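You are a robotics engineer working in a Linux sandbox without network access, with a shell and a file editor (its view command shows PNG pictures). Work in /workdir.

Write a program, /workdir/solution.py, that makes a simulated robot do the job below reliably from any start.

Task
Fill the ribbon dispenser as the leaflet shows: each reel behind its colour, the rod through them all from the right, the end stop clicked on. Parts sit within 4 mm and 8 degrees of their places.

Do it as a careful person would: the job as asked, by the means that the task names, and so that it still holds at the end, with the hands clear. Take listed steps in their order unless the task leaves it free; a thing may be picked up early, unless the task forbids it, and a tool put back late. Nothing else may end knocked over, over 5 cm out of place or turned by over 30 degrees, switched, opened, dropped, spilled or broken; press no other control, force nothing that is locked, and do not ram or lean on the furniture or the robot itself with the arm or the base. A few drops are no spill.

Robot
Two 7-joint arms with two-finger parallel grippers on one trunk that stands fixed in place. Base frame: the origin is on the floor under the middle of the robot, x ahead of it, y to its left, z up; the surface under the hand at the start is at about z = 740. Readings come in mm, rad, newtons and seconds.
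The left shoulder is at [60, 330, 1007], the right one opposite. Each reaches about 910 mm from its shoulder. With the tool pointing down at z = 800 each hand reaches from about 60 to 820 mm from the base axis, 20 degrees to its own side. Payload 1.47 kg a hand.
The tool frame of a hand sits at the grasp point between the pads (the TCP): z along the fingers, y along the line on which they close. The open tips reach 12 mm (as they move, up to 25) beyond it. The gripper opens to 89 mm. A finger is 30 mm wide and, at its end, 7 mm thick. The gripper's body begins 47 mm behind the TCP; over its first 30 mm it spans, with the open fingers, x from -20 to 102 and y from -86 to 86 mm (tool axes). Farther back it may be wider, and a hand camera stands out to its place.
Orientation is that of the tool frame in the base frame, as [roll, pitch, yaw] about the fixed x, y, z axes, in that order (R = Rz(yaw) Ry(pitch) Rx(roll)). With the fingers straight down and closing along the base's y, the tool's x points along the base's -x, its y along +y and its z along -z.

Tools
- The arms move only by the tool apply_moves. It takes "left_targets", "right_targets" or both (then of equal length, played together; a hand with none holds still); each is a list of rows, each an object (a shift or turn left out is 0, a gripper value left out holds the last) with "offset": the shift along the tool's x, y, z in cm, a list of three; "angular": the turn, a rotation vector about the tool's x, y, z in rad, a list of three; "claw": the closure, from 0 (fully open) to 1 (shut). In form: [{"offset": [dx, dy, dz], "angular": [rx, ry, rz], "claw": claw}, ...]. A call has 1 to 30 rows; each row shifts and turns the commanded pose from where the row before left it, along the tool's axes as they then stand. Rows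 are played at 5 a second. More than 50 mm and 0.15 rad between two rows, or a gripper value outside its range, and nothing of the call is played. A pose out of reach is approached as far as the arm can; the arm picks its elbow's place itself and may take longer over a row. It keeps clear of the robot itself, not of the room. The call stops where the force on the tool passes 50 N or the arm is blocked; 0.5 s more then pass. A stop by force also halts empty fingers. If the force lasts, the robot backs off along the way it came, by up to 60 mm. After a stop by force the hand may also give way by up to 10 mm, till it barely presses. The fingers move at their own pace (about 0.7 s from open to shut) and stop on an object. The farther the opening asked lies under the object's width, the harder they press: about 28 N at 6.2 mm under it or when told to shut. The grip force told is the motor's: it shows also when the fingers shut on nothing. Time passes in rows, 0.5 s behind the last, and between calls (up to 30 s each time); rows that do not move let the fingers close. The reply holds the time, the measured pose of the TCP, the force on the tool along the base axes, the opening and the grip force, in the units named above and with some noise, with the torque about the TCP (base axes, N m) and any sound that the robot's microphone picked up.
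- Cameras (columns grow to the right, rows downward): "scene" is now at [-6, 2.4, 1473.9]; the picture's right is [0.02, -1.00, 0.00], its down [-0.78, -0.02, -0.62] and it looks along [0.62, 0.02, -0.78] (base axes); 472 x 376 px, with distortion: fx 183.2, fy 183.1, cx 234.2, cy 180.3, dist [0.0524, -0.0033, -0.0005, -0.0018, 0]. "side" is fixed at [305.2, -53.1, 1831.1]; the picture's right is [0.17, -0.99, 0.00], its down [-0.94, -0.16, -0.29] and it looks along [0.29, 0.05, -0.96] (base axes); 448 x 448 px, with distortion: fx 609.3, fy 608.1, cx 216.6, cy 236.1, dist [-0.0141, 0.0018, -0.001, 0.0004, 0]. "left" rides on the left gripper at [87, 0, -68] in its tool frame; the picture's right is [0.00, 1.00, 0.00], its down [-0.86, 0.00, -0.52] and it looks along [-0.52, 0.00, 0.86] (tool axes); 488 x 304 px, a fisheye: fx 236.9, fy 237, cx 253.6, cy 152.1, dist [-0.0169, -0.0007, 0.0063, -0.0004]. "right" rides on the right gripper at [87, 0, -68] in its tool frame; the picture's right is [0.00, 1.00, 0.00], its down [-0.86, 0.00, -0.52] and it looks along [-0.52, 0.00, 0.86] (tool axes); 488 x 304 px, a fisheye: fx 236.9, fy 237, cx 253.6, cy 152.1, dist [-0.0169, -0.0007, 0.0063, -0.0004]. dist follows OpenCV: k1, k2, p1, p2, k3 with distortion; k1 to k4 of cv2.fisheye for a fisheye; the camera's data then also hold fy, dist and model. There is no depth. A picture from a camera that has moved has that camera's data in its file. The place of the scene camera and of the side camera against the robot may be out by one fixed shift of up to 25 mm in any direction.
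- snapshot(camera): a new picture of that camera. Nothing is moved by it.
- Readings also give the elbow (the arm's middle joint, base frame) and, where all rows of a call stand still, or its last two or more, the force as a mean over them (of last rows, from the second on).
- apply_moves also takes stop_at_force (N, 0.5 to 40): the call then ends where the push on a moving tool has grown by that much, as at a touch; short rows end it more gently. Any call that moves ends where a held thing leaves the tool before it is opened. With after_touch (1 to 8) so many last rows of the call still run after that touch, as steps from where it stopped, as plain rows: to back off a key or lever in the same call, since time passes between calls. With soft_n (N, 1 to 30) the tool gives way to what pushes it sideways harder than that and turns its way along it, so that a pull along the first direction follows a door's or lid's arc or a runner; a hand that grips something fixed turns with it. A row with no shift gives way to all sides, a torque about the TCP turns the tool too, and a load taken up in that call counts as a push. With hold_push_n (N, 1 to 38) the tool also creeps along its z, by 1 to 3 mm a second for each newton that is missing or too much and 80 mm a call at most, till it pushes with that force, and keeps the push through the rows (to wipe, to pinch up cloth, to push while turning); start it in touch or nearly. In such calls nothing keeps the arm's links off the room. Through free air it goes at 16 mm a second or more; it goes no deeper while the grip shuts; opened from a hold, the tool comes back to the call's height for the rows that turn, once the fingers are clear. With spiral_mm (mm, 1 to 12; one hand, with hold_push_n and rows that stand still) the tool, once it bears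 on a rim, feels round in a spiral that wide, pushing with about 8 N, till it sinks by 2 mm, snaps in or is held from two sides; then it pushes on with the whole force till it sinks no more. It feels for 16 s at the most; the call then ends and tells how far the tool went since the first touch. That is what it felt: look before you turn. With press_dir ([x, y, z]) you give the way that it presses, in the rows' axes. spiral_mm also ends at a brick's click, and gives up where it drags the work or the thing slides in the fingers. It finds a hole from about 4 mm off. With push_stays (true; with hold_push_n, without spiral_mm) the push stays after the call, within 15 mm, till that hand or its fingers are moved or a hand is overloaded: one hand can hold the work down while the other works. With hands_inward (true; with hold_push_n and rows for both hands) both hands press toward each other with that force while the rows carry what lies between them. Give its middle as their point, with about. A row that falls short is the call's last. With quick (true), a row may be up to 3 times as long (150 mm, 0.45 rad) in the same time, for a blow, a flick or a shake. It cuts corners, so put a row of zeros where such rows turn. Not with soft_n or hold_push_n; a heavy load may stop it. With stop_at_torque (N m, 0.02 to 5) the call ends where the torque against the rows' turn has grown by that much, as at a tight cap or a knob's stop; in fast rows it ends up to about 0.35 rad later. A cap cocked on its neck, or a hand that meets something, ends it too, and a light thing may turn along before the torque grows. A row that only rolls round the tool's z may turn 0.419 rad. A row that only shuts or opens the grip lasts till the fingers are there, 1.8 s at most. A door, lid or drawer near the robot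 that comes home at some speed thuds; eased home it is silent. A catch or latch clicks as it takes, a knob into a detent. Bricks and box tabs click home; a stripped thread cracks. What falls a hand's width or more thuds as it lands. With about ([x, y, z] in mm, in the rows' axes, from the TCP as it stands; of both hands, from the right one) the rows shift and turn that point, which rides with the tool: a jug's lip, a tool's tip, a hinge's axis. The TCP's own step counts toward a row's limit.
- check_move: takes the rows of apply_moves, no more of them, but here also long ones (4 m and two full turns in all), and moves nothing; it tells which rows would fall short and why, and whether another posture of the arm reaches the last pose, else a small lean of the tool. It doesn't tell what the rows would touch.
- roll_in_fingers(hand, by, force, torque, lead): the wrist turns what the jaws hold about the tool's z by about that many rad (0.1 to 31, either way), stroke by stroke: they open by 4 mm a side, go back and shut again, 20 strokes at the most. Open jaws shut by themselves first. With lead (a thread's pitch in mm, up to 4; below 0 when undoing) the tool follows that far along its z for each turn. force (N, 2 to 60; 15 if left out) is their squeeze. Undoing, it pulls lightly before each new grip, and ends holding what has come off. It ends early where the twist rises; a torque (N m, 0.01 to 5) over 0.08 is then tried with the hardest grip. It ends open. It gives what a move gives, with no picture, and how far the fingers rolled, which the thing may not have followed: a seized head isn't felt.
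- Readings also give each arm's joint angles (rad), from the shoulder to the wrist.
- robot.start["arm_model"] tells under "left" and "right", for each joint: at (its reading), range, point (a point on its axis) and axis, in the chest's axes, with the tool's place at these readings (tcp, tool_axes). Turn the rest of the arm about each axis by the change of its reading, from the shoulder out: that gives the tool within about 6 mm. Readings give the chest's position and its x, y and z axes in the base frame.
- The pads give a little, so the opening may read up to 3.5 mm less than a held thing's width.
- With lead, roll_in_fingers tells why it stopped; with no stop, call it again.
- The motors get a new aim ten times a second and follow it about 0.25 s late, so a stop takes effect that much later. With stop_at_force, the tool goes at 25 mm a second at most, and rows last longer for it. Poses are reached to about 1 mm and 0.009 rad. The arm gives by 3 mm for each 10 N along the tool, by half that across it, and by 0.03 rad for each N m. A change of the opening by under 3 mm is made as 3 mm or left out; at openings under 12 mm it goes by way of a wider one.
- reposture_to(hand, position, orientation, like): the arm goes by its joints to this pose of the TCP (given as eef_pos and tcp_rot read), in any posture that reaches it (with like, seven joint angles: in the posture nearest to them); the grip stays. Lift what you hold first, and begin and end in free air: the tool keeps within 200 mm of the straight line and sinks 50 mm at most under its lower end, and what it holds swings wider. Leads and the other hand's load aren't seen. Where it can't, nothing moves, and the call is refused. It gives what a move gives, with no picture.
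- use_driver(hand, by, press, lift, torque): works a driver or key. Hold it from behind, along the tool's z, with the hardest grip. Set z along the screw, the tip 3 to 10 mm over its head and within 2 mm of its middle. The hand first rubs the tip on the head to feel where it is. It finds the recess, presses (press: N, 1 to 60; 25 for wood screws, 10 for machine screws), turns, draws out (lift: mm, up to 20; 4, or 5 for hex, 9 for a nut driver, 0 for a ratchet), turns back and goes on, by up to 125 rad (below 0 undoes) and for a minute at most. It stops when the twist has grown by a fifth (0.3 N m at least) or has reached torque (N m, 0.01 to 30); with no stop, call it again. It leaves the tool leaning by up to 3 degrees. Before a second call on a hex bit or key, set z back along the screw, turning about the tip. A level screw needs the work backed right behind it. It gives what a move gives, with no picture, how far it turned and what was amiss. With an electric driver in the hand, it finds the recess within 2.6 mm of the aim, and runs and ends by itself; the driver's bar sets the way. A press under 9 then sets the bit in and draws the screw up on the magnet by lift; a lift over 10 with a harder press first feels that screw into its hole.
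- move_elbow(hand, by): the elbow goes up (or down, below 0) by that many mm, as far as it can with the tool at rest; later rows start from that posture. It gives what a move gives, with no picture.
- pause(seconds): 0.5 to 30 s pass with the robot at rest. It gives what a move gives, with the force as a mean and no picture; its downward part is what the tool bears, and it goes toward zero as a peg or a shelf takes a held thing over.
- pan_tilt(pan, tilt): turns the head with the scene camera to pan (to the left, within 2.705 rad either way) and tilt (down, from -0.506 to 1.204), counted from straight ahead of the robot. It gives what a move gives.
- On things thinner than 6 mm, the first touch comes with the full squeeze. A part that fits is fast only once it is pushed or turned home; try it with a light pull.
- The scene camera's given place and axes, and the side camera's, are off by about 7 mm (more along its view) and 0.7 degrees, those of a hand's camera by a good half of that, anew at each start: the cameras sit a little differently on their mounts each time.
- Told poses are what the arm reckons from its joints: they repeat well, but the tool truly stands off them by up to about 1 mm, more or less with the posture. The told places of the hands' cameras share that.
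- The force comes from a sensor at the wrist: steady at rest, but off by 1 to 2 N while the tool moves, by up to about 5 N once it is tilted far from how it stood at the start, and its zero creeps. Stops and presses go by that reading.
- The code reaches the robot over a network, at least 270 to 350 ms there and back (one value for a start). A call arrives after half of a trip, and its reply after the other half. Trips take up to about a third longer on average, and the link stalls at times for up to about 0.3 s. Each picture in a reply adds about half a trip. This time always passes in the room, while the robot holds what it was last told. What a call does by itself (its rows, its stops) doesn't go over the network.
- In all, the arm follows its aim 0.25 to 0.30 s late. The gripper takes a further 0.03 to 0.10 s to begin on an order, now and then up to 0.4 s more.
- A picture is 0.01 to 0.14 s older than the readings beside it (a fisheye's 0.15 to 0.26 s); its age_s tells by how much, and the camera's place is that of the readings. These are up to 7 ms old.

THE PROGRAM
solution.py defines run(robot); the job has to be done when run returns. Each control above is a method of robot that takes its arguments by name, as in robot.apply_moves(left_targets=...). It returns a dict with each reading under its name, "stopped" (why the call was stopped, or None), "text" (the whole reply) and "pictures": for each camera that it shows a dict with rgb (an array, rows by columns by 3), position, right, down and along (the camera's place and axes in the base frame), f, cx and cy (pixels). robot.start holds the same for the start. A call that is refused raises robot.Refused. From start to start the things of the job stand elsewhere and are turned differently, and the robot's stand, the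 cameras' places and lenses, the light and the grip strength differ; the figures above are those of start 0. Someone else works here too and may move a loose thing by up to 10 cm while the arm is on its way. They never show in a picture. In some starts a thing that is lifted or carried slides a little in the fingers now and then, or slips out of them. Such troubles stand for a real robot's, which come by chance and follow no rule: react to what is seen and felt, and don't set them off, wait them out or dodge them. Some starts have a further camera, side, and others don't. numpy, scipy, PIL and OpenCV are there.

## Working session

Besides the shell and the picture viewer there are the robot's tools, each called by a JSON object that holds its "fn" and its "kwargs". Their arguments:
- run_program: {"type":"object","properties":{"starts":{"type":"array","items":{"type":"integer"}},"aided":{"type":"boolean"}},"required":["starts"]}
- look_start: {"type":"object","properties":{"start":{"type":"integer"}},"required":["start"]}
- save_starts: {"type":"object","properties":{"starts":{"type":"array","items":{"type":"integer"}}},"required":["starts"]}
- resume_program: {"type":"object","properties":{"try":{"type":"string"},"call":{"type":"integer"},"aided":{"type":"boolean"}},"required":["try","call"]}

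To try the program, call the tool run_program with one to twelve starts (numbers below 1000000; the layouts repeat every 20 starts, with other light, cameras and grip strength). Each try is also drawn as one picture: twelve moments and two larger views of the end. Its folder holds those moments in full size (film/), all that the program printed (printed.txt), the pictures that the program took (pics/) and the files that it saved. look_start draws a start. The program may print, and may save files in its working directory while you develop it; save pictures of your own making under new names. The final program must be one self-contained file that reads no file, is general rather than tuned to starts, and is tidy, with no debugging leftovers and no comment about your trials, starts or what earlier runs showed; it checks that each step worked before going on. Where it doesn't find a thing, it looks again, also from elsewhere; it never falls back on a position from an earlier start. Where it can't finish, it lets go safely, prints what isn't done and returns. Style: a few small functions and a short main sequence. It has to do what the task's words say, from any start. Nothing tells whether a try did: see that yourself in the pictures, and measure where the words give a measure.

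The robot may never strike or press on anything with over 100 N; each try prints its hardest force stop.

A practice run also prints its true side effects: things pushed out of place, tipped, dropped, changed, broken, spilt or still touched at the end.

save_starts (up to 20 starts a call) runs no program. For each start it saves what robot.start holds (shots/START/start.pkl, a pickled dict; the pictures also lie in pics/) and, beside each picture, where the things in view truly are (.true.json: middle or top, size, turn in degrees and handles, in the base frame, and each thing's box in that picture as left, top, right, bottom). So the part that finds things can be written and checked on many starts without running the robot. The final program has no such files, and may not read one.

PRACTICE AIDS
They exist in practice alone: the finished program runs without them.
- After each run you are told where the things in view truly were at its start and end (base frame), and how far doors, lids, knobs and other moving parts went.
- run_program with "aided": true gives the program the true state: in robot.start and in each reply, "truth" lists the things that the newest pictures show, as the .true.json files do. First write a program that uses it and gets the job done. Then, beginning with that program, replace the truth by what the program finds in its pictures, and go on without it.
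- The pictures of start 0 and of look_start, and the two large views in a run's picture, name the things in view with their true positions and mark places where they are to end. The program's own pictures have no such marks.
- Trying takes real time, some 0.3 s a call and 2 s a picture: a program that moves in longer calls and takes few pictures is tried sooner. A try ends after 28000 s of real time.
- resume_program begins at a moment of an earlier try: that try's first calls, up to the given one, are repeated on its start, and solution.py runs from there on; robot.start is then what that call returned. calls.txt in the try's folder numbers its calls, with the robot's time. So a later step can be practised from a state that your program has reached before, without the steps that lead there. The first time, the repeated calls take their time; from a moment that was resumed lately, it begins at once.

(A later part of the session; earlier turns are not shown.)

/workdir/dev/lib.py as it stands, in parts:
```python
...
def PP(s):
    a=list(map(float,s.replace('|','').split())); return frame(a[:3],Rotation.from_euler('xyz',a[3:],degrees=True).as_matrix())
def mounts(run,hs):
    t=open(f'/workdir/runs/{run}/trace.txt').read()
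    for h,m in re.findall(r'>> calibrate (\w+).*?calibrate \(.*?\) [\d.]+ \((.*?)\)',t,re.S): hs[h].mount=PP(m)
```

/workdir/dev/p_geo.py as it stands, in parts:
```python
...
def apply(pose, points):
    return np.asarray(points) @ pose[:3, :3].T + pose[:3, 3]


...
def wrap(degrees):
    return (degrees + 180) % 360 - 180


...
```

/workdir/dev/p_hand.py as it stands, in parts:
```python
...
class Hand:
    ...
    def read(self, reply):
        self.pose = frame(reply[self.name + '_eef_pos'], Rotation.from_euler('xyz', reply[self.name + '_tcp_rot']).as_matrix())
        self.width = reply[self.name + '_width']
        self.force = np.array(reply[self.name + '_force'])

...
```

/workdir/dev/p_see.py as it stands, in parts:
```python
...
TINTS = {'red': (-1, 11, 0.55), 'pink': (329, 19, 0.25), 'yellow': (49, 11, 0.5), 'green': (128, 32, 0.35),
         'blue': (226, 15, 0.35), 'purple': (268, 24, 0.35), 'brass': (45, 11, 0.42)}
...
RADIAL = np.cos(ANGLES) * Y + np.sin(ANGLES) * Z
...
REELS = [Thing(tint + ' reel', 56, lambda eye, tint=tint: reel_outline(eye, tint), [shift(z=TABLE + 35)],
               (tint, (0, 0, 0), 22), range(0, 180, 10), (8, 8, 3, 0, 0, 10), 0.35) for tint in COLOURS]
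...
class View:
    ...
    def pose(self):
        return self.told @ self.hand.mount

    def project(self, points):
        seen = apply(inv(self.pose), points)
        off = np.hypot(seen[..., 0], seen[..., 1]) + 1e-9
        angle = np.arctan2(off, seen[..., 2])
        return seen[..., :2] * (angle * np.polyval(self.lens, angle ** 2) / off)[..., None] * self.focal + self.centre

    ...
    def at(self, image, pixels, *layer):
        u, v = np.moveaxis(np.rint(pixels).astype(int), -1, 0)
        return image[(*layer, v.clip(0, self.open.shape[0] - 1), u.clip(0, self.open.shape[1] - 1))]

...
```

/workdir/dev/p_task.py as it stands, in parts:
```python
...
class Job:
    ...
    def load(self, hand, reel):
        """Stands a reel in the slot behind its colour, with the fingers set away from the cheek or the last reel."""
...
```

```bash
cd /workdir/dev; cat p_hand.py p_task.py
```

```text
# ---------------------------------------------------------------- hands

FULL_WIDTH = 88.8
CRUISE = TABLE + 155


class Hand:
    """One arm: keeps the pose it was last told (aim) and the last readings."""

    def __init__(self, robot, name):
        self.robot, self.name = robot, name
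        self.side = 1 if name == 'left' else -1
        self.mount = np.eye(4)
        self.source = None
        self.read(robot.start)
        self.aim = self.pose

    def read(self, reply):
        self.pose = frame(reply[self.name + '_eef_pos'], Rotation.from_euler('xyz', reply[self.name + '_tcp_rot']).as_matrix())
        self.width = reply[self.name + '_width']
        self.force = np.array(reply[self.name + '_force'])

    def look(self):
        return View(self.robot.snapshot(camera=self.name)['pictures'][self.name], self)

    def from_shoulder(self, pose):
        return pose[:2, 3] - [60, 330 * self.side]

    def bearing(self, pose):
        x, y = self.from_shoulder(pose)
        return np.degrees(np.arctan2(y, x))

    def twist(self, pose):
        """The wrist's turn, 0 to 360 degrees, counted from its stop where the camera faces the shoulder."""
        return (heading(pose @ DOWN) - self.bearing(pose)) % 360

    def facing(self, pose):
        """The pose or its reverse, whichever leaves the camera on this hand's side of a tool that points down on it."""
        return min(pose, pose @ turn('z', 180), key=lambda each: abs(self.twist(each @ DOWN) - 180 - 70 * self.side))

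    def between(self, start, goal, step):
        """Poses along the straight way to the goal, turning so that the wrist does not meet its stop."""
        first, last = (self.twist(pose) + self.bearing(pose) for pose in (start, goal))
        tilts = [turn('z', -first) @ start, turn('z', -last) @ goal]
        angle = abs(last - first) + gap(*tilts)[1]
        count = int(max(gap(start, goal)[0] / step, angle / min(7.5, step / 4))) + 1
        tilt = Slerp([0, 1], Rotation.from_matrix([pose[:3, :3] for pose in tilts]))
        return [shift(*start[:3, 3] + t * (goal - start)[:3, 3]) @ turn('z', first + t * (last - first)) @ frame(axes=tilt(t).as_matrix())
                for t in np.linspace(0, 1, count + 1)[1:]]

    def rows(self, path, step):
        poses = [self.aim]
        for goal in path:
            poses += self.between(poses[-1], goal, step)
        steps = [inv(a) @ b for a, b in zip(poses, poses[1:])]
        return [{'offset': (s[:3, 3] / 10).tolist(), 'angular': Rotation.from_matrix(s[:3, :3]).as_rotvec().tolist()} for s in steps]

    def note(self, reply):
        """Takes in the reply to a move; tells whether the move ran to its end."""
        self.read(reply)
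        if reply['stopped'] or 'out of reach' in reply['text']:
            self.aim = self.pose
            return False
        return True

    def move(self, *path, step=40, width=None, **options):
        rows = self.rows(path, step) + [{'offset': [0, 0, 0]}] * 2
        if width is not None:
            rows[0]['claw'] = 1 - width / FULL_WIDTH
        self.aim = path[-1]
        return all(self.note(self.robot.apply_moves(**{self.name + '_targets': rows[i:i + 30]}, **options)) for i in range(0, len(rows), 30))

    def settle(self, goal, **options):
        """Moves there, and corrects what the readings show to be left over."""
        for _ in range(3):
            if not self.move(goal, **options):
                return False
            if abs(self.pose - goal)[:3, 3].max() < 0.7 and gap(self.pose, goal)[1] < 0.45:
                break
            self.aim = self.pose
        return True

    def travel(self, goal, **options):
        """Goes up, across above everything on the table, and down."""
        lifted = [shift(z=CRUISE - pose[2, 3]) @ pose for pose in (self.aim, goal) if pose[2, 3] < CRUISE - 5]
        return self.move(*lifted, goal, **options)

    def rise(self, by):
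        return self.move(shift(z=by) @ self.aim, step=25)

    def feel(self, goal, force, step=5):
        """Moves there slowly and stops at a touch; gives the way that is left."""
        self.move(goal, step=step, stop_at_force=force)
        return gap(self.pose, goal)[0]

    def let_go(self, clearance=18):
        self.grip(min(self.width + clearance, FULL_WIDTH))
        self.source = None

    def put_back(self):
        """Sets down what the fingers still hold, where they took it."""
        if self.source is not None and self.width > 8:
            self.travel(shift(z=30) @ self.source, step=25)
            self.feel(self.source, 3)
            self.let_go()
        self.source = None

    def grip(self, width):
        self.note(self.robot.apply_moves(**{self.name + '_targets': [{'claw': 1 - width / FULL_WIDTH}]}))

    def lookout(self, x=500, y=340):
        return shift(x, y * self.side, TABLE + 250) @ turn('z', -90 * self.side) @ turn('y', 15) @ DOWN

    def unfold(self):
        pose = self.lookout()
        self.read(self.robot.reposture_to(hand=self.name, position=pose[:3, 3].tolist(), like=[0.2, 0, -0.1, 1.9, 0.25, 1.2, 1.57],
                                          orientation=Rotation.from_matrix(pose[:3, :3]).as_euler('xyz').tolist()))
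        self.aim = self.pose

    def retire(self):
        if gap(self.aim, self.lookout())[0] > 5:
            self.travel(self.lookout())
        if self.width < FULL_WIDTH - 5:
            self.grip(FULL_WIDTH)


# ---------------------------------------------------------------- the job

AXLE = shift(0, 8, 60)
CHEEK = 88.5
ROD_HOME = AXLE @ shift(CHEEK + 11) @ turn('z', 180)
ROD_TIP = np.array([201, 0, 0])
STOP_HOME = AXLE @ shift(-CHEEK - 11.5, 0, -1.2)
FOOTPRINT = np.mgrid[-88:89:16, -52:53:13, :1].reshape(3, -1).T


class Failed(Exception):
    """A step did not work; it may be tried again."""


def need(condition, what):
    if not condition:
        raise Failed(what)


def cells_within(pose, half_x, half_y):
    return (abs(apply(inv(pose), GRID)[..., :2]) < [half_x, half_y]).all(-1)


def slot_of(reel):
    return shift((REELS.index(reel) - 2.5) * PITCH, 8, 58)


def standing(pose):
    return shift(z=TABLE - pose[2, 3]) @ pose


def close_to(a, b, distance, angle):
    return np.less(gap(a, b), (distance, angle)).all()


class Job:
    def __init__(self, robot):
        self.robot = robot
        self.left, self.right = self.hands = Hand(robot, 'left'), Hand(robot, 'right')
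        self.views, self.covered, self.barred, self.dispenser = [], None, None, None

    def attempt(self, step, *arguments):
        """Runs a step; if it fails, frees the hands, forgets what was seen, and runs it again."""
        for _ in range(5):
            try:
                step(*arguments)
                return True
            except (Failed, self.robot.Refused) as trouble:
                print(f'Trouble: {trouble}.')
                self.clear_hands()
                self.views = []
        return False

    def unfold(self):
        for hand in self.hands:
            hand.unfold()

    def clear_hands(self):
        for hand in sorted(self.hands, key=lambda hand: hand.source is not None):
            hand.put_back()
            hand.retire()

    # -- finding and taking things

    def survey(self, x):
        self.clear_hands()
        self.views = []
        for hand in self.hands:
            for y in (340, 180, 20):
                hand.travel(hand.lookout(x, y))
                self.views.append(hand.look())
            hand.retire()
        self.covered = covered_cells(self.views)
        self.barred = barred_cells(self.covered)
        pose = self.spot(DISPENSER, self.views)
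        self.dispenser = self.dispenser if pose is None else standing(pose)

    def spot(self, thing, views):
        trough = thing is STOP and cells_within(self.dispenser, 95, 56)
        return best_fix(thing, views, self.barred | trough)

    def find(self, thing):
        """Where the thing lies by the last survey, or else by a new one from another place."""
        pose = self.spot(thing, self.views) if self.views else None
        for x in (500, 430, 560):
            if pose is None:
                self.survey(x)
                pose = self.spot(thing, self.views)
        need(pose is not None, f'the {thing.name} is not to be seen')
        return pose

    def recheck(self, thing, view, pose):
        """Where the thing is in a new picture: at about the same place, or else anywhere in it."""
        fix = fit(thing, [view], view.match(thing, pose, 16)[1], thing.slack)
        elsewhere = self.spot(thing, [view]) if fix.merit < 0.6 else None
        need(elsewhere is not None or fix.merit > thing.least, f'the {thing.name} is no longer where it was')
        return fix.pose if elsewhere is None else elsewhere

    def track_dispenser(self, view):
        """Follows small shifts of the dispenser; tells whether it was seen."""
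        fix = fit(DISPENSER, [view], self.dispenser, (3, 3, 0, 0, 0, 1))
        if fix.count > 26:
            self.dispenser = fix.pose
        return fix.count > 4

    def inspect(self, hand):
        """Looks at the whole dispenser from above."""
        hand.travel(hand.facing(self.dispenser @ shift(-30 * hand.side, 0, 190)) @ DOWN, step=30)
        view = hand.look()
        self.dispenser = standing(self.recheck(DISPENSER, view, self.dispenser))
        self.track_dispenser(view)
        return view

    def shows(self, view, thing, home):
        """Whether the picture shows the thing at its place in the dispenser."""
        fix = fit(thing, [view], self.dispenser @ home, (2, 2, 0, 0, 0, 2))
        return fix.count > 12 and close_to(fix.pose, self.dispenser @ home, 4, 8)

    def reach_for(self, hand, thing, orient, hold, width):
        """Brings the open fingers round the thing, looking again and again on the way; gives its pose."""
        pose = self.find(thing)
        for _ in range(4):
            for height, leeway in ((110, 15), (40, 6), (0, 4)):
                goal = orient(pose) @ hold
                if height > 100:
                    need(hand.travel(shift(z=height) @ goal, width=width), f'the {thing.name} is out of reach')
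                else:
                    hand.settle(shift(z=36) @ goal)
                arrived = height > 0 or hand.feel(goal, 5, step=8) < 3
                before, pose = pose, self.recheck(thing, hand.look(), pose)
                if not arrived or gap(before, pose)[0] > leeway:
                    break
            else:
                return orient(pose)
        raise Failed(f'the fingers do not get round the {thing.name}')

    def take(self, hand, thing, orient, hold):
        """Picks the thing up; gives its pose in the hand."""
        pose = self.reach_for(hand, thing, orient, hold, thing.size + 22)
        hand.grip(0)
        held, hand.source = inv(hand.pose) @ pose, hand.aim
        self.check_grip(hand, thing)
        hand.rise(CRUISE - hand.aim[2, 3])
        self.check_grip(hand, thing)
        return held

    def check_grip(self, hand, thing):
        need(abs(hand.width - thing.size) < 4, f'the {thing.name} is not in the fingers')

    def line_up(self, hand, thing, held, place):
        """Brings the held thing to a place by the dispenser, and looks till neither has shifted; gives its pose in the hand."""
        hand.travel(shift(z=25) @ self.dispenser @ place @ inv(held), step=30)
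        inspected = False
        for _ in range(6):
            self.check_grip(hand, thing)
            view = hand.look()
            guesses = hand.pose @ held, view.match(thing, hand.pose @ held, 30)[1]
            fix = max((fit(thing, [view], guess, (5, 2, 5, 0, 8, 3), (8, 5, 3, 2)) for guess in guesses), key=lambda fix: fix.count)
            need(fix.merit > 0.5, f'the {thing.name} sits askew in the fingers')
            held = inv(hand.pose) @ fix.pose
            if not (self.track_dispenser(view) or inspected):
                self.inspect(hand)
                inspected = True
                hand.travel(shift(z=25) @ self.dispenser @ place @ inv(held), step=30)
            elif close_to(fix.pose, self.dispenser @ place, 1.3, 3):
                break
            else:
                hand.settle(self.dispenser @ place @ inv(held), step=15)
        return held

    # -- the dispenser

    def parking_places(self, room, stop):
        """Places with room for the dispenser and the hands, its strip toward the robot; the handiest first."""
        places = []
        for x, y, yaw in np.mgrid[388:615:12, -104:125:12, -20:21:10].reshape(3, -1).T:
            pose = shift(x, y, TABLE) @ turn('z', yaw - 90)
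            spare = room[cell_of(apply(pose, FOOTPRINT))].min()
            if spare > 0:
                hemmed = self.barred[cell_of(apply(pose, [(along, 66, 0) for along in range(-150, 330, 30)]))].any()
                points = apply(inv(self.left.facing(stop)) @ pose, FOOTPRINT)
                crowded = (abs(points[:, :2] + [40, 0]) < [72, 96]).all(1).any()
                handy = ((x - 490) / 90) ** 2 + ((y - 10) / 80) ** 2 + (yaw / 15) ** 2 + gap(pose, self.dispenser)[0] / 150
                places.append((handy + (max(0, 30 - spare) / 9) ** 2 + 20 * hemmed + 10 * crowded, pose))
        need(places, 'there is no room for the dispenser')
        places.sort(key=lambda pair: pair[0])
        return [pose for cost, pose in places if cost < places[0][0] + 2]

    def plan_carry(self, hand, room, goals):
        """The grip and the way to a parking place: low if the table is clear, else over the other things."""
        start = self.dispenser
        roomy = GRID[np.unravel_index(np.argmax(np.minimum(room, 115) - norm(GRID - start[:3, 3], axis=-1) / 20), room.shape)]
        for lift, goal in [(22, goal) for goal in goals[:40]] + [(78, goals[0])]:
            hold = min((shift(0, 8, 42.5) @ turn('z', flip) @ DOWN for flip in (0, 180)),
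                       key=lambda hold: max(abs(hand.twist(pose @ hold) - 180) for pose in (start, goal)))
            for place in (goal[:3, 3], start[:3, 3], roomy):
                way = [pose @ hold for pose in (start, frame(place, start[:3, :3]), frame(place, goal[:3, :3]), goal)]
                poses = [pose for a, b in zip(way, way[1:]) for pose in hand.between(a, b, 12)]
                if lift > 70 or all(room[cell_of(apply(pose @ inv(hold), FOOTPRINT))].min() > 4 for pose in poses):
                    return hold, [shift(z=lift) @ pose for pose in way], goal

    def park(self):
        """Stands the dispenser where both hands reach it, with its strip toward the robot."""
        self.dispenser = standing(self.find(DISPENSER))
        room = reach_to(thicker_than(self.covered & ~cells_within(self.dispenser, 118, 68), 10))
        goals = self.parking_places(room, self.find(STOP))
        if any(close_to(goal, self.dispenser, 12, 7) for goal in goals):
            return
        hand = self.left if self.dispenser[1, 3] > 0 else self.right
        hold, way, goal = self.plan_carry(hand, room, goals)
        pose = self.reach_for(hand, DISPENSER, standing, hold, FULL_WIDTH)
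        need(close_to(pose, self.dispenser, 15, 5), 'the dispenser has been moved')
        hand.grip(0)
        if 45 < hand.width < 62 and hand.move(shift(z=way[0][2, 3] - hand.aim[2, 3]) @ hand.aim, *way[1:], step=15):
            self.dispenser = goal
        if hand.width > 45:
            hand.move(shift(z=TABLE + 42.5 - hand.aim[2, 3]) @ hand.aim, step=8)
        hand.grip(FULL_WIDTH)
        hand.rise(110)
        self.dispenser = standing(self.recheck(DISPENSER, hand.look(), self.dispenser))
        hand.retire()
        need(close_to(self.dispenser, goal, 20, 10), 'the dispenser did not arrive')

    def calibrate(self, hand):
        self.clear_hands()
        self.inspect(hand)
        views = []
        for yaw, pitch, roll in ((0, 0, 0), (-35, 20, 0), (0, 0, 25), (35, 20, 0), (0, -15, 0)):
            strip = hand.facing(self.dispenser @ shift(0, -36, 19))
            hand.travel(strip @ turn('z', yaw) @ turn('x', roll * hand.side) @ turn('y', -pitch) @ DOWN @ shift(z=-135))
            views.append(hand.look())
        pose, error = calibrate(views, self.dispenser)
        need(error < 0.7, f'the {hand.name} camera does not see the strip steadily')
        self.dispenser = pose

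    # -- the reels

    def load(self, hand, reel):
        """Stands a reel in the slot behind its colour, with the fingers set away from the cheek or the last reel."""
        def orient(pose):
            lean = np.clip((norm(hand.from_shoulder(pose)) - 620) / 6, 0, 15)
            return hand.facing(pose) @ turn('x', lean * hand.side)

        inward = (5, 3, 3, 0, 3, 5)[REELS.index(reel)]
        held = self.take(hand, reel, orient, shift(inward, 0, 14) @ DOWN)
        slot = slot_of(reel) @ turn('z', 90 - 90 * hand.side)
        for _ in range(3):
            held = self.line_up(hand, reel, held, shift(z=58) @ slot)
            if hand.feel(shift(z=-1) @ self.dispenser @ slot @ inv(held), 4) < 14.5:
                hand.let_go(11)
                return
            self.inspect(hand)
        raise Failed(f'the {reel.name} does not go into its slot')

    def fill(self, hand, reels):
        """Loads reels till each of them is seen standing in its slot."""
        self.hands[hand is self.left].retire()
        for _ in range(len(reels) + 2):
            view = self.inspect(hand)
            missing = [reel for reel in reels if not self.shows(view, reel, slot_of(reel))]
            if not missing:
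                return
            self.load(hand, missing[0])
        raise Failed('the reels do not stay in their slots')

    # -- the rod

    def sight_rod(self, held):
        """Measures the held rod and the dispenser from above and from the front with the left camera."""
        self.check_grip(self.right, ROD)
        views = []
        for roll in (0, 38):
            self.left.travel(self.dispenser @ shift(95, 0, 60) @ turn('x', roll) @ DOWN @ shift(z=-125))
            views.append(self.left.look())
        self.dispenser = standing(self.recheck(DISPENSER, views[0], self.dispenser))
        self.dispenser = fit(DISPENSER, views, self.dispenser, (3, 3, 0, 0, 0, 1)).pose
        guesses = [self.right.pose @ held @ turn('y', droop) for droop in (0, 4, -4, 8, 12)]
        fix = max((fit(ROD, views, guess, (3, 2, 4, 0, 3, 2), (14, 7, 3, 2)) for guess in guesses), key=lambda fix: fix.count)
        need(fix.merit > 0.45, 'the rod sits askew in the fingers')
        return inv(self.right.pose) @ fix.pose

    def steer_rod(self, held, outside, aside=0.0, up=0.4):
        """Holds the rod on its line, this far from home, and trims where its tip points."""
        hand = self.right
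        rod = self.dispenser @ ROD_HOME @ shift(-outside) @ nudge(np.degrees([0, 0, 0, 0, -up, aside]) / ROD_TIP[0])
        hand.settle(rod @ inv(held), step=10)
        for _ in range(3):
            miss = (apply(inv(rod) @ hand.pose @ held, ROD_TIP) - ROD_TIP) * [0, 1, 1]
            if norm(miss) > 0.8:
                hand.move(shift(*rod[:3, :3] @ -miss) @ hand.aim)

    def push_rod(self, held, outside, force, step):
        """Slides the rod along the dispenser till it is this far from home; tells whether it got there."""
        way = apply(inv(self.dispenser @ ROD_HOME) @ self.right.pose, held[:3, 3])[0] + outside
        return self.right.feel(shift(*self.dispenser[:3, 0] * way) @ self.right.aim, force, step) < 4

    def pass_reels(self, held):
        """Takes the rod on from the first cheek through the reels and the second cheek."""
        self.left.travel(self.dispenser @ shift(-70, 0, 175) @ DOWN)
        if self.push_rod(held, 30, 4, 5):
            for aside, up in ((0, 0.6), (0, 3), (2.5, 1), (-2.5, 1), (0, -2)):
                self.steer_rod(held, 30, aside, up)
                if self.push_rod(held, 12, 3.5, 2):
                    self.push_rod(held, -2, 3.5, 2)
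                    return True
        return False

    def thread(self):
        """Pushes the rod through both cheeks and all reels from the right."""
        hand = self.right
        self.left.retire()
        held = self.take(hand, ROD, lambda pose: pose, shift(-6, 0, 17) @ DOWN)
        ready = self.dispenser @ ROD_HOME @ shift(-204) @ inv(held)
        hand.travel(shift(z=35) @ ready, step=20)
        hand.feel(ready, 3, step=8)
        for _ in range(8):
            before, held = held, self.sight_rod(held)
            self.steer_rod(held, 198)
            if close_to(before, held, 5, 2):
                if self.push_rod(held, 176, 2.5, 2) and self.pass_reels(held):
                    break
                self.push_rod(held, 202, 10, 5)
        else:
            raise Failed('the rod does not go through')
        hand.let_go()
        hand.rise(90)
        view = hand.look()
        need(self.track_dispenser(view) and self.shows(view, ROD, ROD_HOME), 'the rod is not home')

    # -- the end stop

    def back_up(self, hand, home):
        """Sets the shut fingers against the outer end of the knob or the stop."""
        goal = self.dispenser @ home @ shift(-14, 0, 16) @ DOWN
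        hand.travel(shift(z=34) @ goal @ shift(26), width=0)
        hand.feel(goal @ shift(26), 4, step=10)
        need(2 < hand.feel(goal, 2.5, step=2) < 18, 'the fingers do not meet the end of the rod')

    def slide_stop_on(self):
        """Sets the end stop loosely on the rod's tip, while the other hand keeps the rod from backing out."""
        hand = self.left
        held = self.take(hand, STOP, hand.facing, shift(-8, 0, 18.5) @ DOWN)
        self.inspect(hand)
        self.back_up(self.right, ROD_HOME)
        self.right.move(self.right.aim @ shift(2))
        for _ in range(3):
            self.inspect(hand)
            held = self.line_up(hand, STOP, held, STOP_HOME @ shift(-22))
            if 2.5 < hand.feel(self.dispenser @ STOP_HOME @ shift(9) @ inv(held), 3, step=3) < 13.5:
                hand.let_go(14)
                hand.move(hand.aim @ shift(28), step=8)
                return
            hand.move(self.dispenser @ STOP_HOME @ shift(-22) @ inv(held), step=5)
        raise Failed('the end stop does not go on the rod')

    def squeeze(self):
        """Both hands press toward each other, harder step by step, and ease off; tells whether something snapped."""
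        def press(distance, count):
            rows = [{'offset': [-distance / 10, 0, 0]}] * count + [{'offset': [0, 0, 0]}] * 3
            reply = self.robot.apply_moves(left_targets=rows, right_targets=rows)
            for hand in self.hands:
                hand.read(reply)
            return 'snap' in reply['text']

        free, steps, snapped = self.left.force, 0, False
        while not snapped and steps < 22 and steps - 3 < norm(self.left.force - free) < 42:
            snapped = press(2.2, 1)
            steps += 1
        return press(-2.2, steps) or snapped

    def cap(self):
        """Puts the end stop on the rod's tip and presses it home against the other hand."""
        self.right.retire()
        if self.shows(self.inspect(self.left), STOP, STOP_HOME):
            self.back_up(self.right, ROD_HOME)
        else:
            self.slide_stop_on()
        self.back_up(self.left, STOP_HOME)
        snapped = self.squeeze()
        for hand in self.hands:
            hand.move(hand.aim @ shift(8), step=5)
            hand.rise(80)
        self.right.retire()
        need(snapped and self.shows(self.inspect(self.left), STOP, STOP_HOME), 'the end stop has not clicked on')


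def run(robot):
    job = Job(robot)
    left, right = job.hands
    steps = [('raise the hands', job.unfold),
             ('turn the dispenser to the robot', job.park),
             ('calibrate the left camera', job.calibrate, left),
             ('load the left reels', job.fill, left, REELS[:3]),
             ('calibrate the right camera', job.calibrate, right),
             ('load the right reels', job.fill, right, REELS[:2:-1]),
             ('check the left reels', job.fill, left, REELS[:3]),
             ('thread the rod', job.thread),
             ('click the end stop on', job.cap)]
    while steps and job.attempt(*steps[0][1:]):
        steps.pop(0)
    job.clear_hands()
    print('Not done: ' + ', '.join(step[0] for step in steps) + '.' if steps else 'The dispenser is filled.')
```

```bash
cd /workdir/dev; cat t33.py; echo ------; cat t30.py; echo ------; cat t34.py; echo -----; cat lib.py; echo ----; cat logwrap.py; echo -----; cat build.sh; cat st.py
```

```text
from lib import *
exec(open('p_hand.py').read()+open('p_task.py').read())
for run in sys.argv[1:]:
    L,hs=load(run); t=open(f'/workdir/runs/{run}/trace.txt').read()
    m=re.search(r'>> calibrate left(.*?)calibrate \((.*?)\) [\d.]+ \((.*?)\)',t,re.S)
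    idx=[int(x) for x in re.findall(r'pic (\d+)',m.group(1))][1:]; D=PP(m.group(2)); t0=time.time()
    P,err=calibrate([L[i]['view'] for i in idx],D); out=[]; t0=time.time()-t0
    i=[i for i,e in enumerate(L) if e['tag'].startswith('sight_rod')][0]
    T={t['name']:t for t in L[i]['read']['truth']+L[i+1]['read']['truth']}; d=T['ribbon dispenser']; Dt=shift(*d['centre'])@turn('z',d['yaw'])@shift(z=-40)
    new=hs['left'].mount
    for M in (PP(m.group(3)),new):
        hs['left'].mount=M; f=fit(DISPENSER,[L[i]['view'],L[i+1]['view']],Dt,(3,3,0,0,0,1)); out.append(np.round([*(f.pose-Dt)[:2,3],heading(f.pose)-heading(Dt)],1))
    print(run[4:],'%.2f'%err,P6(new),*out,round(t0,1))
------
from lib import *
exec(open('p_hand.py').read()+open('p_task.py').read())
ims=[]
for run in sys.argv[1:]:
    L,hs=load(run); mounts(run,hs); n=0; out=[]
    for i,e in enumerate(L):
        if e['cam']=='left' and 18<e['last']['left_width']<25 and n<4:
            r=e['last']; P=frame(r['left_eef_pos'],Rotation.from_euler('xyz',r['left_tcp_rot']).as_matrix()); n+=1
            held=inv(shift(-8,0,18.5)@DOWN); v=e['view']
            f=fit(STOP,[v],P@held,(5,2,5,0,8,3),(8,5,3,2))
            mid,rim=(np.median(sample(v.value,v.project(apply(f.pose,-11*X+r*RADIAL))[None])) for r in (1.5,7))
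            out.append('%.3f/%.3f=%.2f'%(mid,rim,mid/rim))
            if n==1:
                u=v.project(f.pose[:3,3]).astype(int); c=e['pic']['rgb'][u[1]-40:u[1]+40,u[0]-40:u[0]+40]
                ims.append(Image.fromarray(np.clip(c*4.,0,255).astype(np.uint8)).resize((240,240),Image.BICUBIC))
    print(run[4:],*out)
tile(ims,6)
------
from lib import *
exec(open('p_hand.py').read()+open('p_task.py').read())
rows={r.name:[] for r in REELS}
for run in sys.argv[1:]:
    t=open(f'/workdir/runs/{run}/trace.txt').read(); L,hs=load(run); mounts(run,hs)
    for m in re.finditer(r'pic (\d+) find (\w+ reel)\n\s+fit \w+ reel \((.*?)\) ([\d.]+)/(\d+)',t):
        v=L[int(m.group(1))]['view']; P=PP(m.group(3)); eye=apply(inv(P),v.pose[:3,3]); s=np.sign(eye[0])
        px=v.project(apply(P,s*10*X+18*RADIAL)); val=np.median(v.at(v.value,px)); r=[r for r in REELS if r.name==m.group(2)][0]
        rows[m.group(2)].append((float(m.group(4)),val,v.at(v.tints[LAYER[r.mark[0]]],px).mean(),run[9:],m.group(1)))
for n,r in rows.items():
    r.sort(); print(n,len(r),'minval %.2f'%min(x[1] for x in r),*['%.2f/v%.2f/t%.1f(%s:%s)'%x for x in r[:6]])
-----
import pickle,time,glob,sys
exec(open('/workdir/dev/p_geo.py').read()+open('/workdir/dev/p_see.py').read())
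from PIL import Image, ImageDraw
class H:
    def __init__(s): s.mount=np.eye(4)
def load(run):
    L=pickle.load(open(f'/workdir/runs/{run}/log.pkl','rb')); hs={'left':H(),'right':H()}
    for e in L:
        if e['cam'] in hs: e['view']=View(e['pic'],hs[e['cam']])
    return L,hs
TN={'dispenser':'ribbon disp','rod':'dispenser rod','end stop':'end stop'}
def truth(L,thing):
    n=TN.get(thing.name,thing.name.split()[0]+' satin')
    for e in L:
        for t in e['read'].get('truth',[]):
            if t['name'].startswith(n):
                P=shift(*t['centre'])@turn('z',t['yaw'])
                if thing is DISPENSER: return P@shift(z=-40)
                if thing is ROD: return P@turn('z',90)@shift(-95)
                if thing is STOP: return P@turn('z',90)
                return P
def draw(e,items,sc=3,box=None,reach=2):
    v=e['view']; im=Image.fromarray(e['pic']['rgb']).resize((488*sc,304*sc),Image.BICUBIC); d=ImageDraw.Draw(im); allp=[]
    for th,P in items:
        _,px,_,_=v.expect(th,P); allp.append(px)
        for u in (px+.5)*sc: d.rectangle([u[0]-1,u[1]-1,u[0],u[1]],fill=(255,0,0))
        for u in (v.edges(th,P,reach)[0][1]+.5)*sc: d.rectangle([u[0]-1,u[1]-1,u[0]+1,u[1]+1],fill=(0,255,255))
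    if box:
        c=(np.vstack(allp).mean(0)*sc).astype(int); im=im.crop((c[0]-box[0]//2,c[1]-box[1]//2,c[0]+box[0]//2,c[1]+box[1]//2))
    return im
def tile(ims,cols,name='/workdir/v/a.png'):
    w=max(i.width for i in ims); h=max(i.height for i in ims); W=Image.new('RGB',(w*cols,h*((len(ims)+cols-1)//cols)))
    for k,i in enumerate(ims): W.paste(i,((k%cols)*w,(k//cols)*h))
    W.save(name)
def P6(T): return '(%.1f %.1f %.1f | %.1f %.1f %.1f)'%(*T[:3,3],*Rotation.from_matrix(T[:3,:3]).as_euler('xyz',degrees=True))
import re
def PP(s):
    a=list(map(float,s.replace('|','').split())); return frame(a[:3],Rotation.from_euler('xyz',a[3:],degrees=True).as_matrix())
def mounts(run,hs):
    t=open(f'/workdir/runs/{run}/trace.txt').read()
    for h,m in re.findall(r'>> calibrate (\w+).*?calibrate \(.*?\) [\d.]+ \((.*?)\)',t,re.S): hs[h].mount=PP(m)
----

# ---- dev harness ----
import pickle as _pk, time as _tm, traceback as _tb
_LOG = []; _TXT = open('trace.txt', 'w')
def note(*a):
    print(*[np.round(x, 2).tolist() if isinstance(x, (np.ndarray, float)) else x for x in a], file=_TXT, flush=True)
def _P(T):
    return '(%.1f %.1f %.1f | %.2f %.2f %.2f)' % (*T[:3, 3], *Rotation.from_matrix(T[:3, :3]).as_euler('xyz', degrees=True))
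class _Proxy:
    def __init__(s, r): s._r = r; s.start = r.start; s.Refused = r.Refused; s.last = r.start; s.n = 0; s.tag = ''; s.seen = {}
    def __getattr__(s, name):
        f = getattr(s._r, name)
        def call(**kw):
            s.n += 1
            rep = f(**kw)
            for t in rep.get('truth', []):
                if any(w in t['name'] for w in ('satin', 'dispenser', 'stop')):
                    o = s.seen.get(t['name']); c = np.array(t['centre'])
                    if o is None or norm(o - c) > 4: note('   ~', t['name'], t['centre'], t['yaw']); s.seen[t['name']] = c
            if name == 'snapshot':
                c = kw['camera']
                _LOG.append(dict(tag=s.tag, n=s.n, cam=c, pic=rep['pictures'][c], read={k: v for k, v in rep.items() if k != 'pictures'}, last={k: v for k, v in s.last.items() if k != 'pictures'}))
                note('#%d snap %s -> pic %d %s' % (s.n, c, len(_LOG) - 1, s.tag))
            elif name != 'check_move':
                s.last = rep
                hs = [h for h in ('left', 'right') if kw.get(h + '_targets') or kw.get('hand') == h]
                opts = {k: v for k, v in kw.items() if 'targets' not in k and k not in ('like', 'position', 'orientation', 'hand')}
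                lines = [l for l in rep['text'].split('\n') if not any(l.startswith(p) for p in ('left_', 'right_', 'clock', 'chest', 'head', 'truth', 'left joints', 'right joints'))]
                note('#%d t=%.1f %s' % (s.n, rep['clock'], name[:5]), *['%s[%d] p=%s F=%s w=%s g=%s' % (h[0], len(kw.get(h + '_targets', [])), rep[h + '_eef_pos'], rep[h + '_force'], rep[h + '_width'], rep[h + '_grasp_force']) for h in hs], opts or '', ' '.join(lines)[:260])
            return rep
        return call
def _wrap():
    import inspect
    g = globals(); depth = [0]
    def w(f, name, quiet=False):
        def h(*a, **k):
            names = [x.name for x in a if isinstance(x, (Thing, Hand))]
            if not quiet: note('>>', name, *names)
            if not quiet and isinstance(a[0], Job): a[0].robot.tag = name + ' ' + ' '.join(names)
            depth[0] += quiet
            try: r = f(*a, **k)
            except Failed as e:
                if not getattr(e, 'told', 0): note('!! FAILED in', name, e); e.told = 1
                raise
            finally: depth[0] -= quiet
            if quiet and depth[0] == 0:
                if isinstance(r, Fix): note('   ', name, *names, _P(r.pose), '%.2f/%d' % r[1:])
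                elif isinstance(r, tuple): note('   ', name, _P(r[0]), r[1], _P(a[0][0].hand.mount))
                else: note('   ', name, *names, None if r is None else _P(r))
            return r
        return h
    for n in ('fit', 'best_fix', 'calibrate'): g[n] = w(g[n], n, True)
    for n, f in list(vars(Job).items()):
        if inspect.isfunction(f) and n not in ('__init__', 'spot', 'recheck', 'track_dispenser', 'check_grip', 'shows', 'attempt', 'clear_hands'): setattr(Job, n, w(f, n))
_wrap()
_run = run
def run(robot):
    try:
        _run(_Proxy(robot))
    except Failed as e:
        print('FAILED', e)
    except Exception:
        note(_tb.format_exc()); print('EXCEPTION', _tb.format_exc()[-300:])
    finally:
        _pk.dump(_LOG, open('log.pkl', 'wb')); _TXT.close()
-----
#!/bin/bash
cd /workdir; cat dev/p_geo.py dev/p_see.py dev/p_hand.py dev/p_task.py > solution.py
[ "$1" = final ] || cat dev/logwrap.py >> solution.py
python3 -m pyflakes solution.py 2>/dev/null; python3 -c "import ast;ast.parse(open('solution.py').read())"
import sys,glob,re
for d in sorted(glob.glob(f'/workdir/runs/{sys.argv[1]}_*'),key=lambda d:int(d.split('start')[1])):
    try: t=open(d+'/trace.txt').read()
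    except: continue
    L=t.split('\n'); out=[]
    for i,l in enumerate(L):
        if l.startswith('!!') or 'Traceback' in l: out.append(f'   L{i} '+l[:110])
        m=re.search(r'heard: .*|(stopped|ended).*',l)
        if m and not ('changed by as much' in l and 'other arm' not in l) and 'snap' not in l: out.append(f'   L{i} '+l.split(' p=')[0]+' '+m.group(0)[:150])
        if 'out of reach' in l: out.append(f'   L{i} '+l.split(' p=')[0]+' out of reach')
    sn=[re.search(r'F=(\[.*?\])',l).group(1) for l in L if 'heard: snap' in l]
    print(d.split('/')[-1],'sights',t.count('>> sight_rod'),'steers',t.count('>> steer_rod'),'lineups',t.count('>> line_up'),'squeezes',t.count('>> squeeze'),'snap',sn)
    for o in out: print(o)
```

```bash
cd /workdir; ls runs | tail -15; ls dev
```

```text
012_start7
012_start8
012_start9
013_start12
013_start13
013_start14
013_start15
013_start16
013_start17
013_start18
013_start39
013_start44
013_start45
013_start47
013_start51
base0.py
build.sh
c1.py
cam0.py
e1.py
e2.py
e3.py
e4.py
e5.py
kin.py
lay.py
lib.py
logwrap.py
m1.pkl
m1.py
m2.py
m3.py
old_task_012.py
p_geo.py
p_hand.py
p_see.py
p_task.py
rect.py
res.sh
sheet.py
st.py
t1.py
t10.py
t11.py
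t12.py
t13.py
t14.py
t2.py
t20.py
t21.py
t22.py
t23.py
t24.py
t25.py
t26.py
t27.py
t28.py
t29.py
t3.py
t30.py
t31.py
t32.py
t33.py
t34.py
t4.py
t5.py
t6.py
t7.py
t8.py
t9.py
```

```bash
cd /workdir/dev; cat > t35.py <<'EOF'
from lib import *
exec(open('p_hand.py').read()+open('p_task.py').read())
rows={r.name:[] for r in REELS}
for run in sys.argv[1:]:
    t=open(f'/workdir/runs/{run}/trace.txt').read(); L,hs=load(run); mounts(run,hs)
    for m in re.finditer(r'pic (\d+) find (\w+ reel)\n\s+fit \w+ reel \((.*?)\) ([\d.]+)/(\d+)',t):
        e=L[int(m.group(1))]; v=e['view']; P=PP(m.group(3)); eye=apply(inv(P),v.pose[:3,3]); s=np.sign(eye[0])
        rgb = cv2.GaussianBlur(e['pic']['rgb'].astype(np.float32), (0, 0), 0.7)
        grey = (rgb.min(2) > 0.7 * rgb.max(2)) & (rgb.max(2) > 0.5 * np.median(rgb)); rgb /= np.median(rgb[grey], axis=0)
        px=v.project(apply(P,s*10*X+18*RADIAL)); c=np.median(v.at(rgb,px),axis=0); h=cv2.cvtColor(c[None,None].astype(np.float32),cv2.COLOR_RGB2HSV)[0,0]
        rows[m.group(2)].append((*h,float(m.group(4)),run[9:],m.group(1)))
for n,r in rows.items():
    a=np.array([x[:4] for x in r]); a[:,0]=wrap(a[:,0]-TINTS[n.split()[0]][0])
    print(n,TINTS[n.split()[0]],'dh',np.percentile(a[:,0],[0,5,50,95,100]).round(),'s',np.percentile(a[:,1],[0,5,50,100]).round(2),'v',np.percentile(a[:,2],[0,5,50,100]).round(2))
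for x in sorted(rows['purple reel'],key=lambda x:x[3])[:8]: print(np.round(x[:4],2),x[4:])
EOF
python3 t35.py $(cd ../runs; ls -d 013_* 012_*)
```

```text
red reel (-1, 11, 0.55) dh [-0.  0.  1.  4.  6.] s [0.82 0.82 0.86 0.9 ] v [0.49 0.52 0.59 0.73]
pink reel (329, 19, 0.25) dh [-2.  2.  6.  9. 10.] s [0.52 0.53 0.55 0.57] v [1.   1.06 1.19 1.36]
yellow reel (49, 11, 0.5) dh [-6. -6. -5. -4. -2.] s [0.87 0.91 0.95 0.97] v [0.99 1.02 1.14 1.32]
green reel (128, 32, 0.35) dh [-18. -17. -10.  -6.  -4.] s [0.63 0.64 0.7  0.77] v [0.3  0.33 0.36 0.42]
blue reel (226, 15, 0.35) dh [-1. -1.  1.  3.  4.] s [0.7  0.71 0.79 0.83] v [0.4  0.46 0.54 0.65]
purple reel (268, 24, 0.35) dh [-0.  1.  5. 10. 39.] s [0.49 0.54 0.66 0.74] v [0.22 0.23 0.26 0.35]
[3.073e+02 5.000e-01 2.400e-01 2.700e-01] ('47', '42')
[2.7833e+02 4.9000e-01 2.4000e-01 6.7000e-01] ('7', '42')
[2.7264e+02 6.9000e-01 2.6000e-01 6.8000e-01] ('10', '42')
[2.7425e+02 5.5000e-01 2.6000e-01 7.0000e-01] ('5', '50')
[2.7234e+02 6.9000e-01 2.7000e-01 7.0000e-01] ('15', '56')
[269.54   0.71   0.28   0.7 ] ('45', '44')
[2.7512e+02 5.9000e-01 2.7000e-01 7.1000e-01] ('6', '41')
[2.7257e+02 7.4000e-01 2.7000e-01 7.2000e-01] ('6', '43')
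```

```bash
cd /workdir; cat dev/sheet.py | head -20; grep -n "purple" runs/013_start47/trace.txt | head -30; python3 dev/sheet.py runs/013_start47 "41 42" 2 2
```

```text
import pickle,sys,numpy as np
from PIL import Image, ImageDraw
def sheet(L,idx,name,cols=3,sc=1.3):
    w,h=int(488*sc),int(304*sc); rows=(len(idx)+cols-1)//cols
    W=Image.new('RGB',(w*cols,h*rows))
    for k,i in enumerate(idx):
        im=Image.fromarray(L[i]['pic']['rgb']).resize((w,h),Image.LANCZOS)
        ImageDraw.Draw(im).text((5,5),f'{i} '+L[i]['tag'],fill=(255,0,0))
        W.paste(im,((k%cols)*w,(k//cols)*h))
    W.save(name)
if __name__=='__main__':
    L=pickle.load(open(sys.argv[1]+'/log.pkl','rb'))
    idx=eval(sys.argv[2]) if len(sys.argv)>2 else range(len(L))
    sheet(L,list(idx),'/workdir/v/a.png',int(sys.argv[3]) if len(sys.argv)>3 else 3,float(sys.argv[4]) if len(sys.argv)>4 else 1.2)
6:   ~ purple satin reel [708.0, -182.0, 775.0] 102.0
248:    fit purple reel (527.2 -68.9 798.0 | 0.00 0.00 -91.00) 0.00/0
251:>> load right purple reel
252:>> take right purple reel
253:>> reach_for right purple reel
254:>> find purple reel
255:    best_fix purple reel (708.4 -182.5 774.8 | 0.00 0.00 102.09)
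257:#125 snap right -> pic 42 find purple reel
258:    fit purple reel (708.2 -181.5 774.2 | 0.00 0.00 101.75) 0.27/23
259:    best_fix purple reel None
260:!! FAILED in reach_for the purple reel is no longer where it was
269:    fit purple reel (526.8 -68.9 798.0 | 0.00 0.00 -91.01) 0.00/0
272:>> load right purple reel
273:>> take right purple reel
274:>> reach_for right purple reel
275:>> find purple reel
293:    best_fix purple reel (707.9 -182.9 775.0 | 0.00 0.00 102.07)
296:    fit purple reel (707.8 -181.4 773.6 | 0.00 0.00 102.46) 0.30/25
297:    best_fix purple reel None
298:!! FAILED in reach_for the purple reel is no longer where it was
307:    fit purple reel (526.8 -68.8 798.0 | 0.00 0.00 -90.93) 0.00/0
310:>> load right purple reel
311:>> take right purple reel
312:>> reach_for right purple reel
313:>> find purple reel
331:    best_fix purple reel (708.2 -182.5 774.9 | 0.00 0.00 101.98)
334:    fit purple reel (707.8 -181.4 773.3 | 0.00 0.00 102.45) 0.29/24
335:    best_fix purple reel None
336:!! FAILED in reach_for the purple reel is no longer where it was
345:    fit purple reel (527.2 -68.6 798.0 | 0.00 0.00 -90.85) 0.00/0Traceback (most recent call last):
  File "/workdir/dev/sheet.py", line 13, in <module>
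    idx=eval(sys.argv[2]) if len(sys.argv)>2 else range(len(L))
        ~~~~^^^^^^^^^^^^^
  File "<string>", line 1
    41 42
       ^^
SyntaxError: invalid syntax
```

View /workdir/v/a.png

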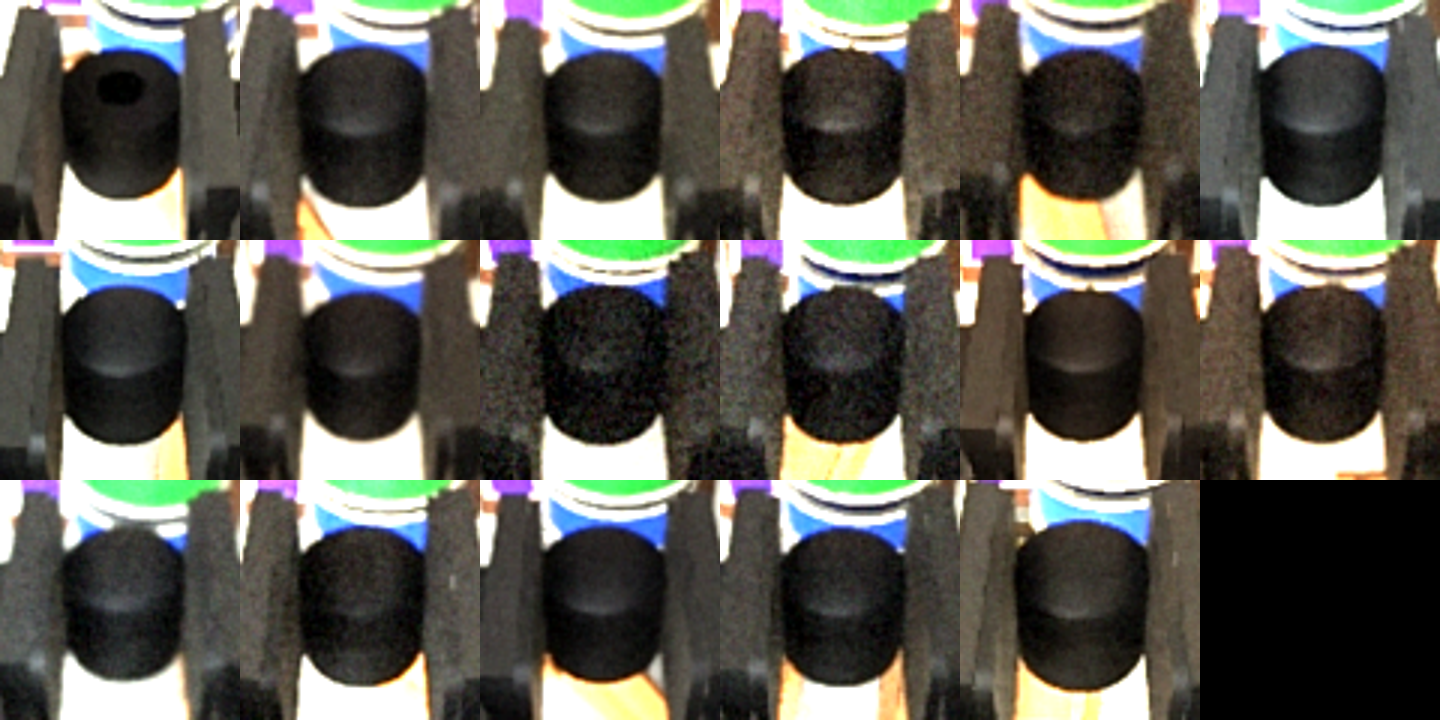

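```bash
cd /workdir; python3 dev/sheet.py runs/013_start47 "[42]" 1 2
```

```text
(no output)
```

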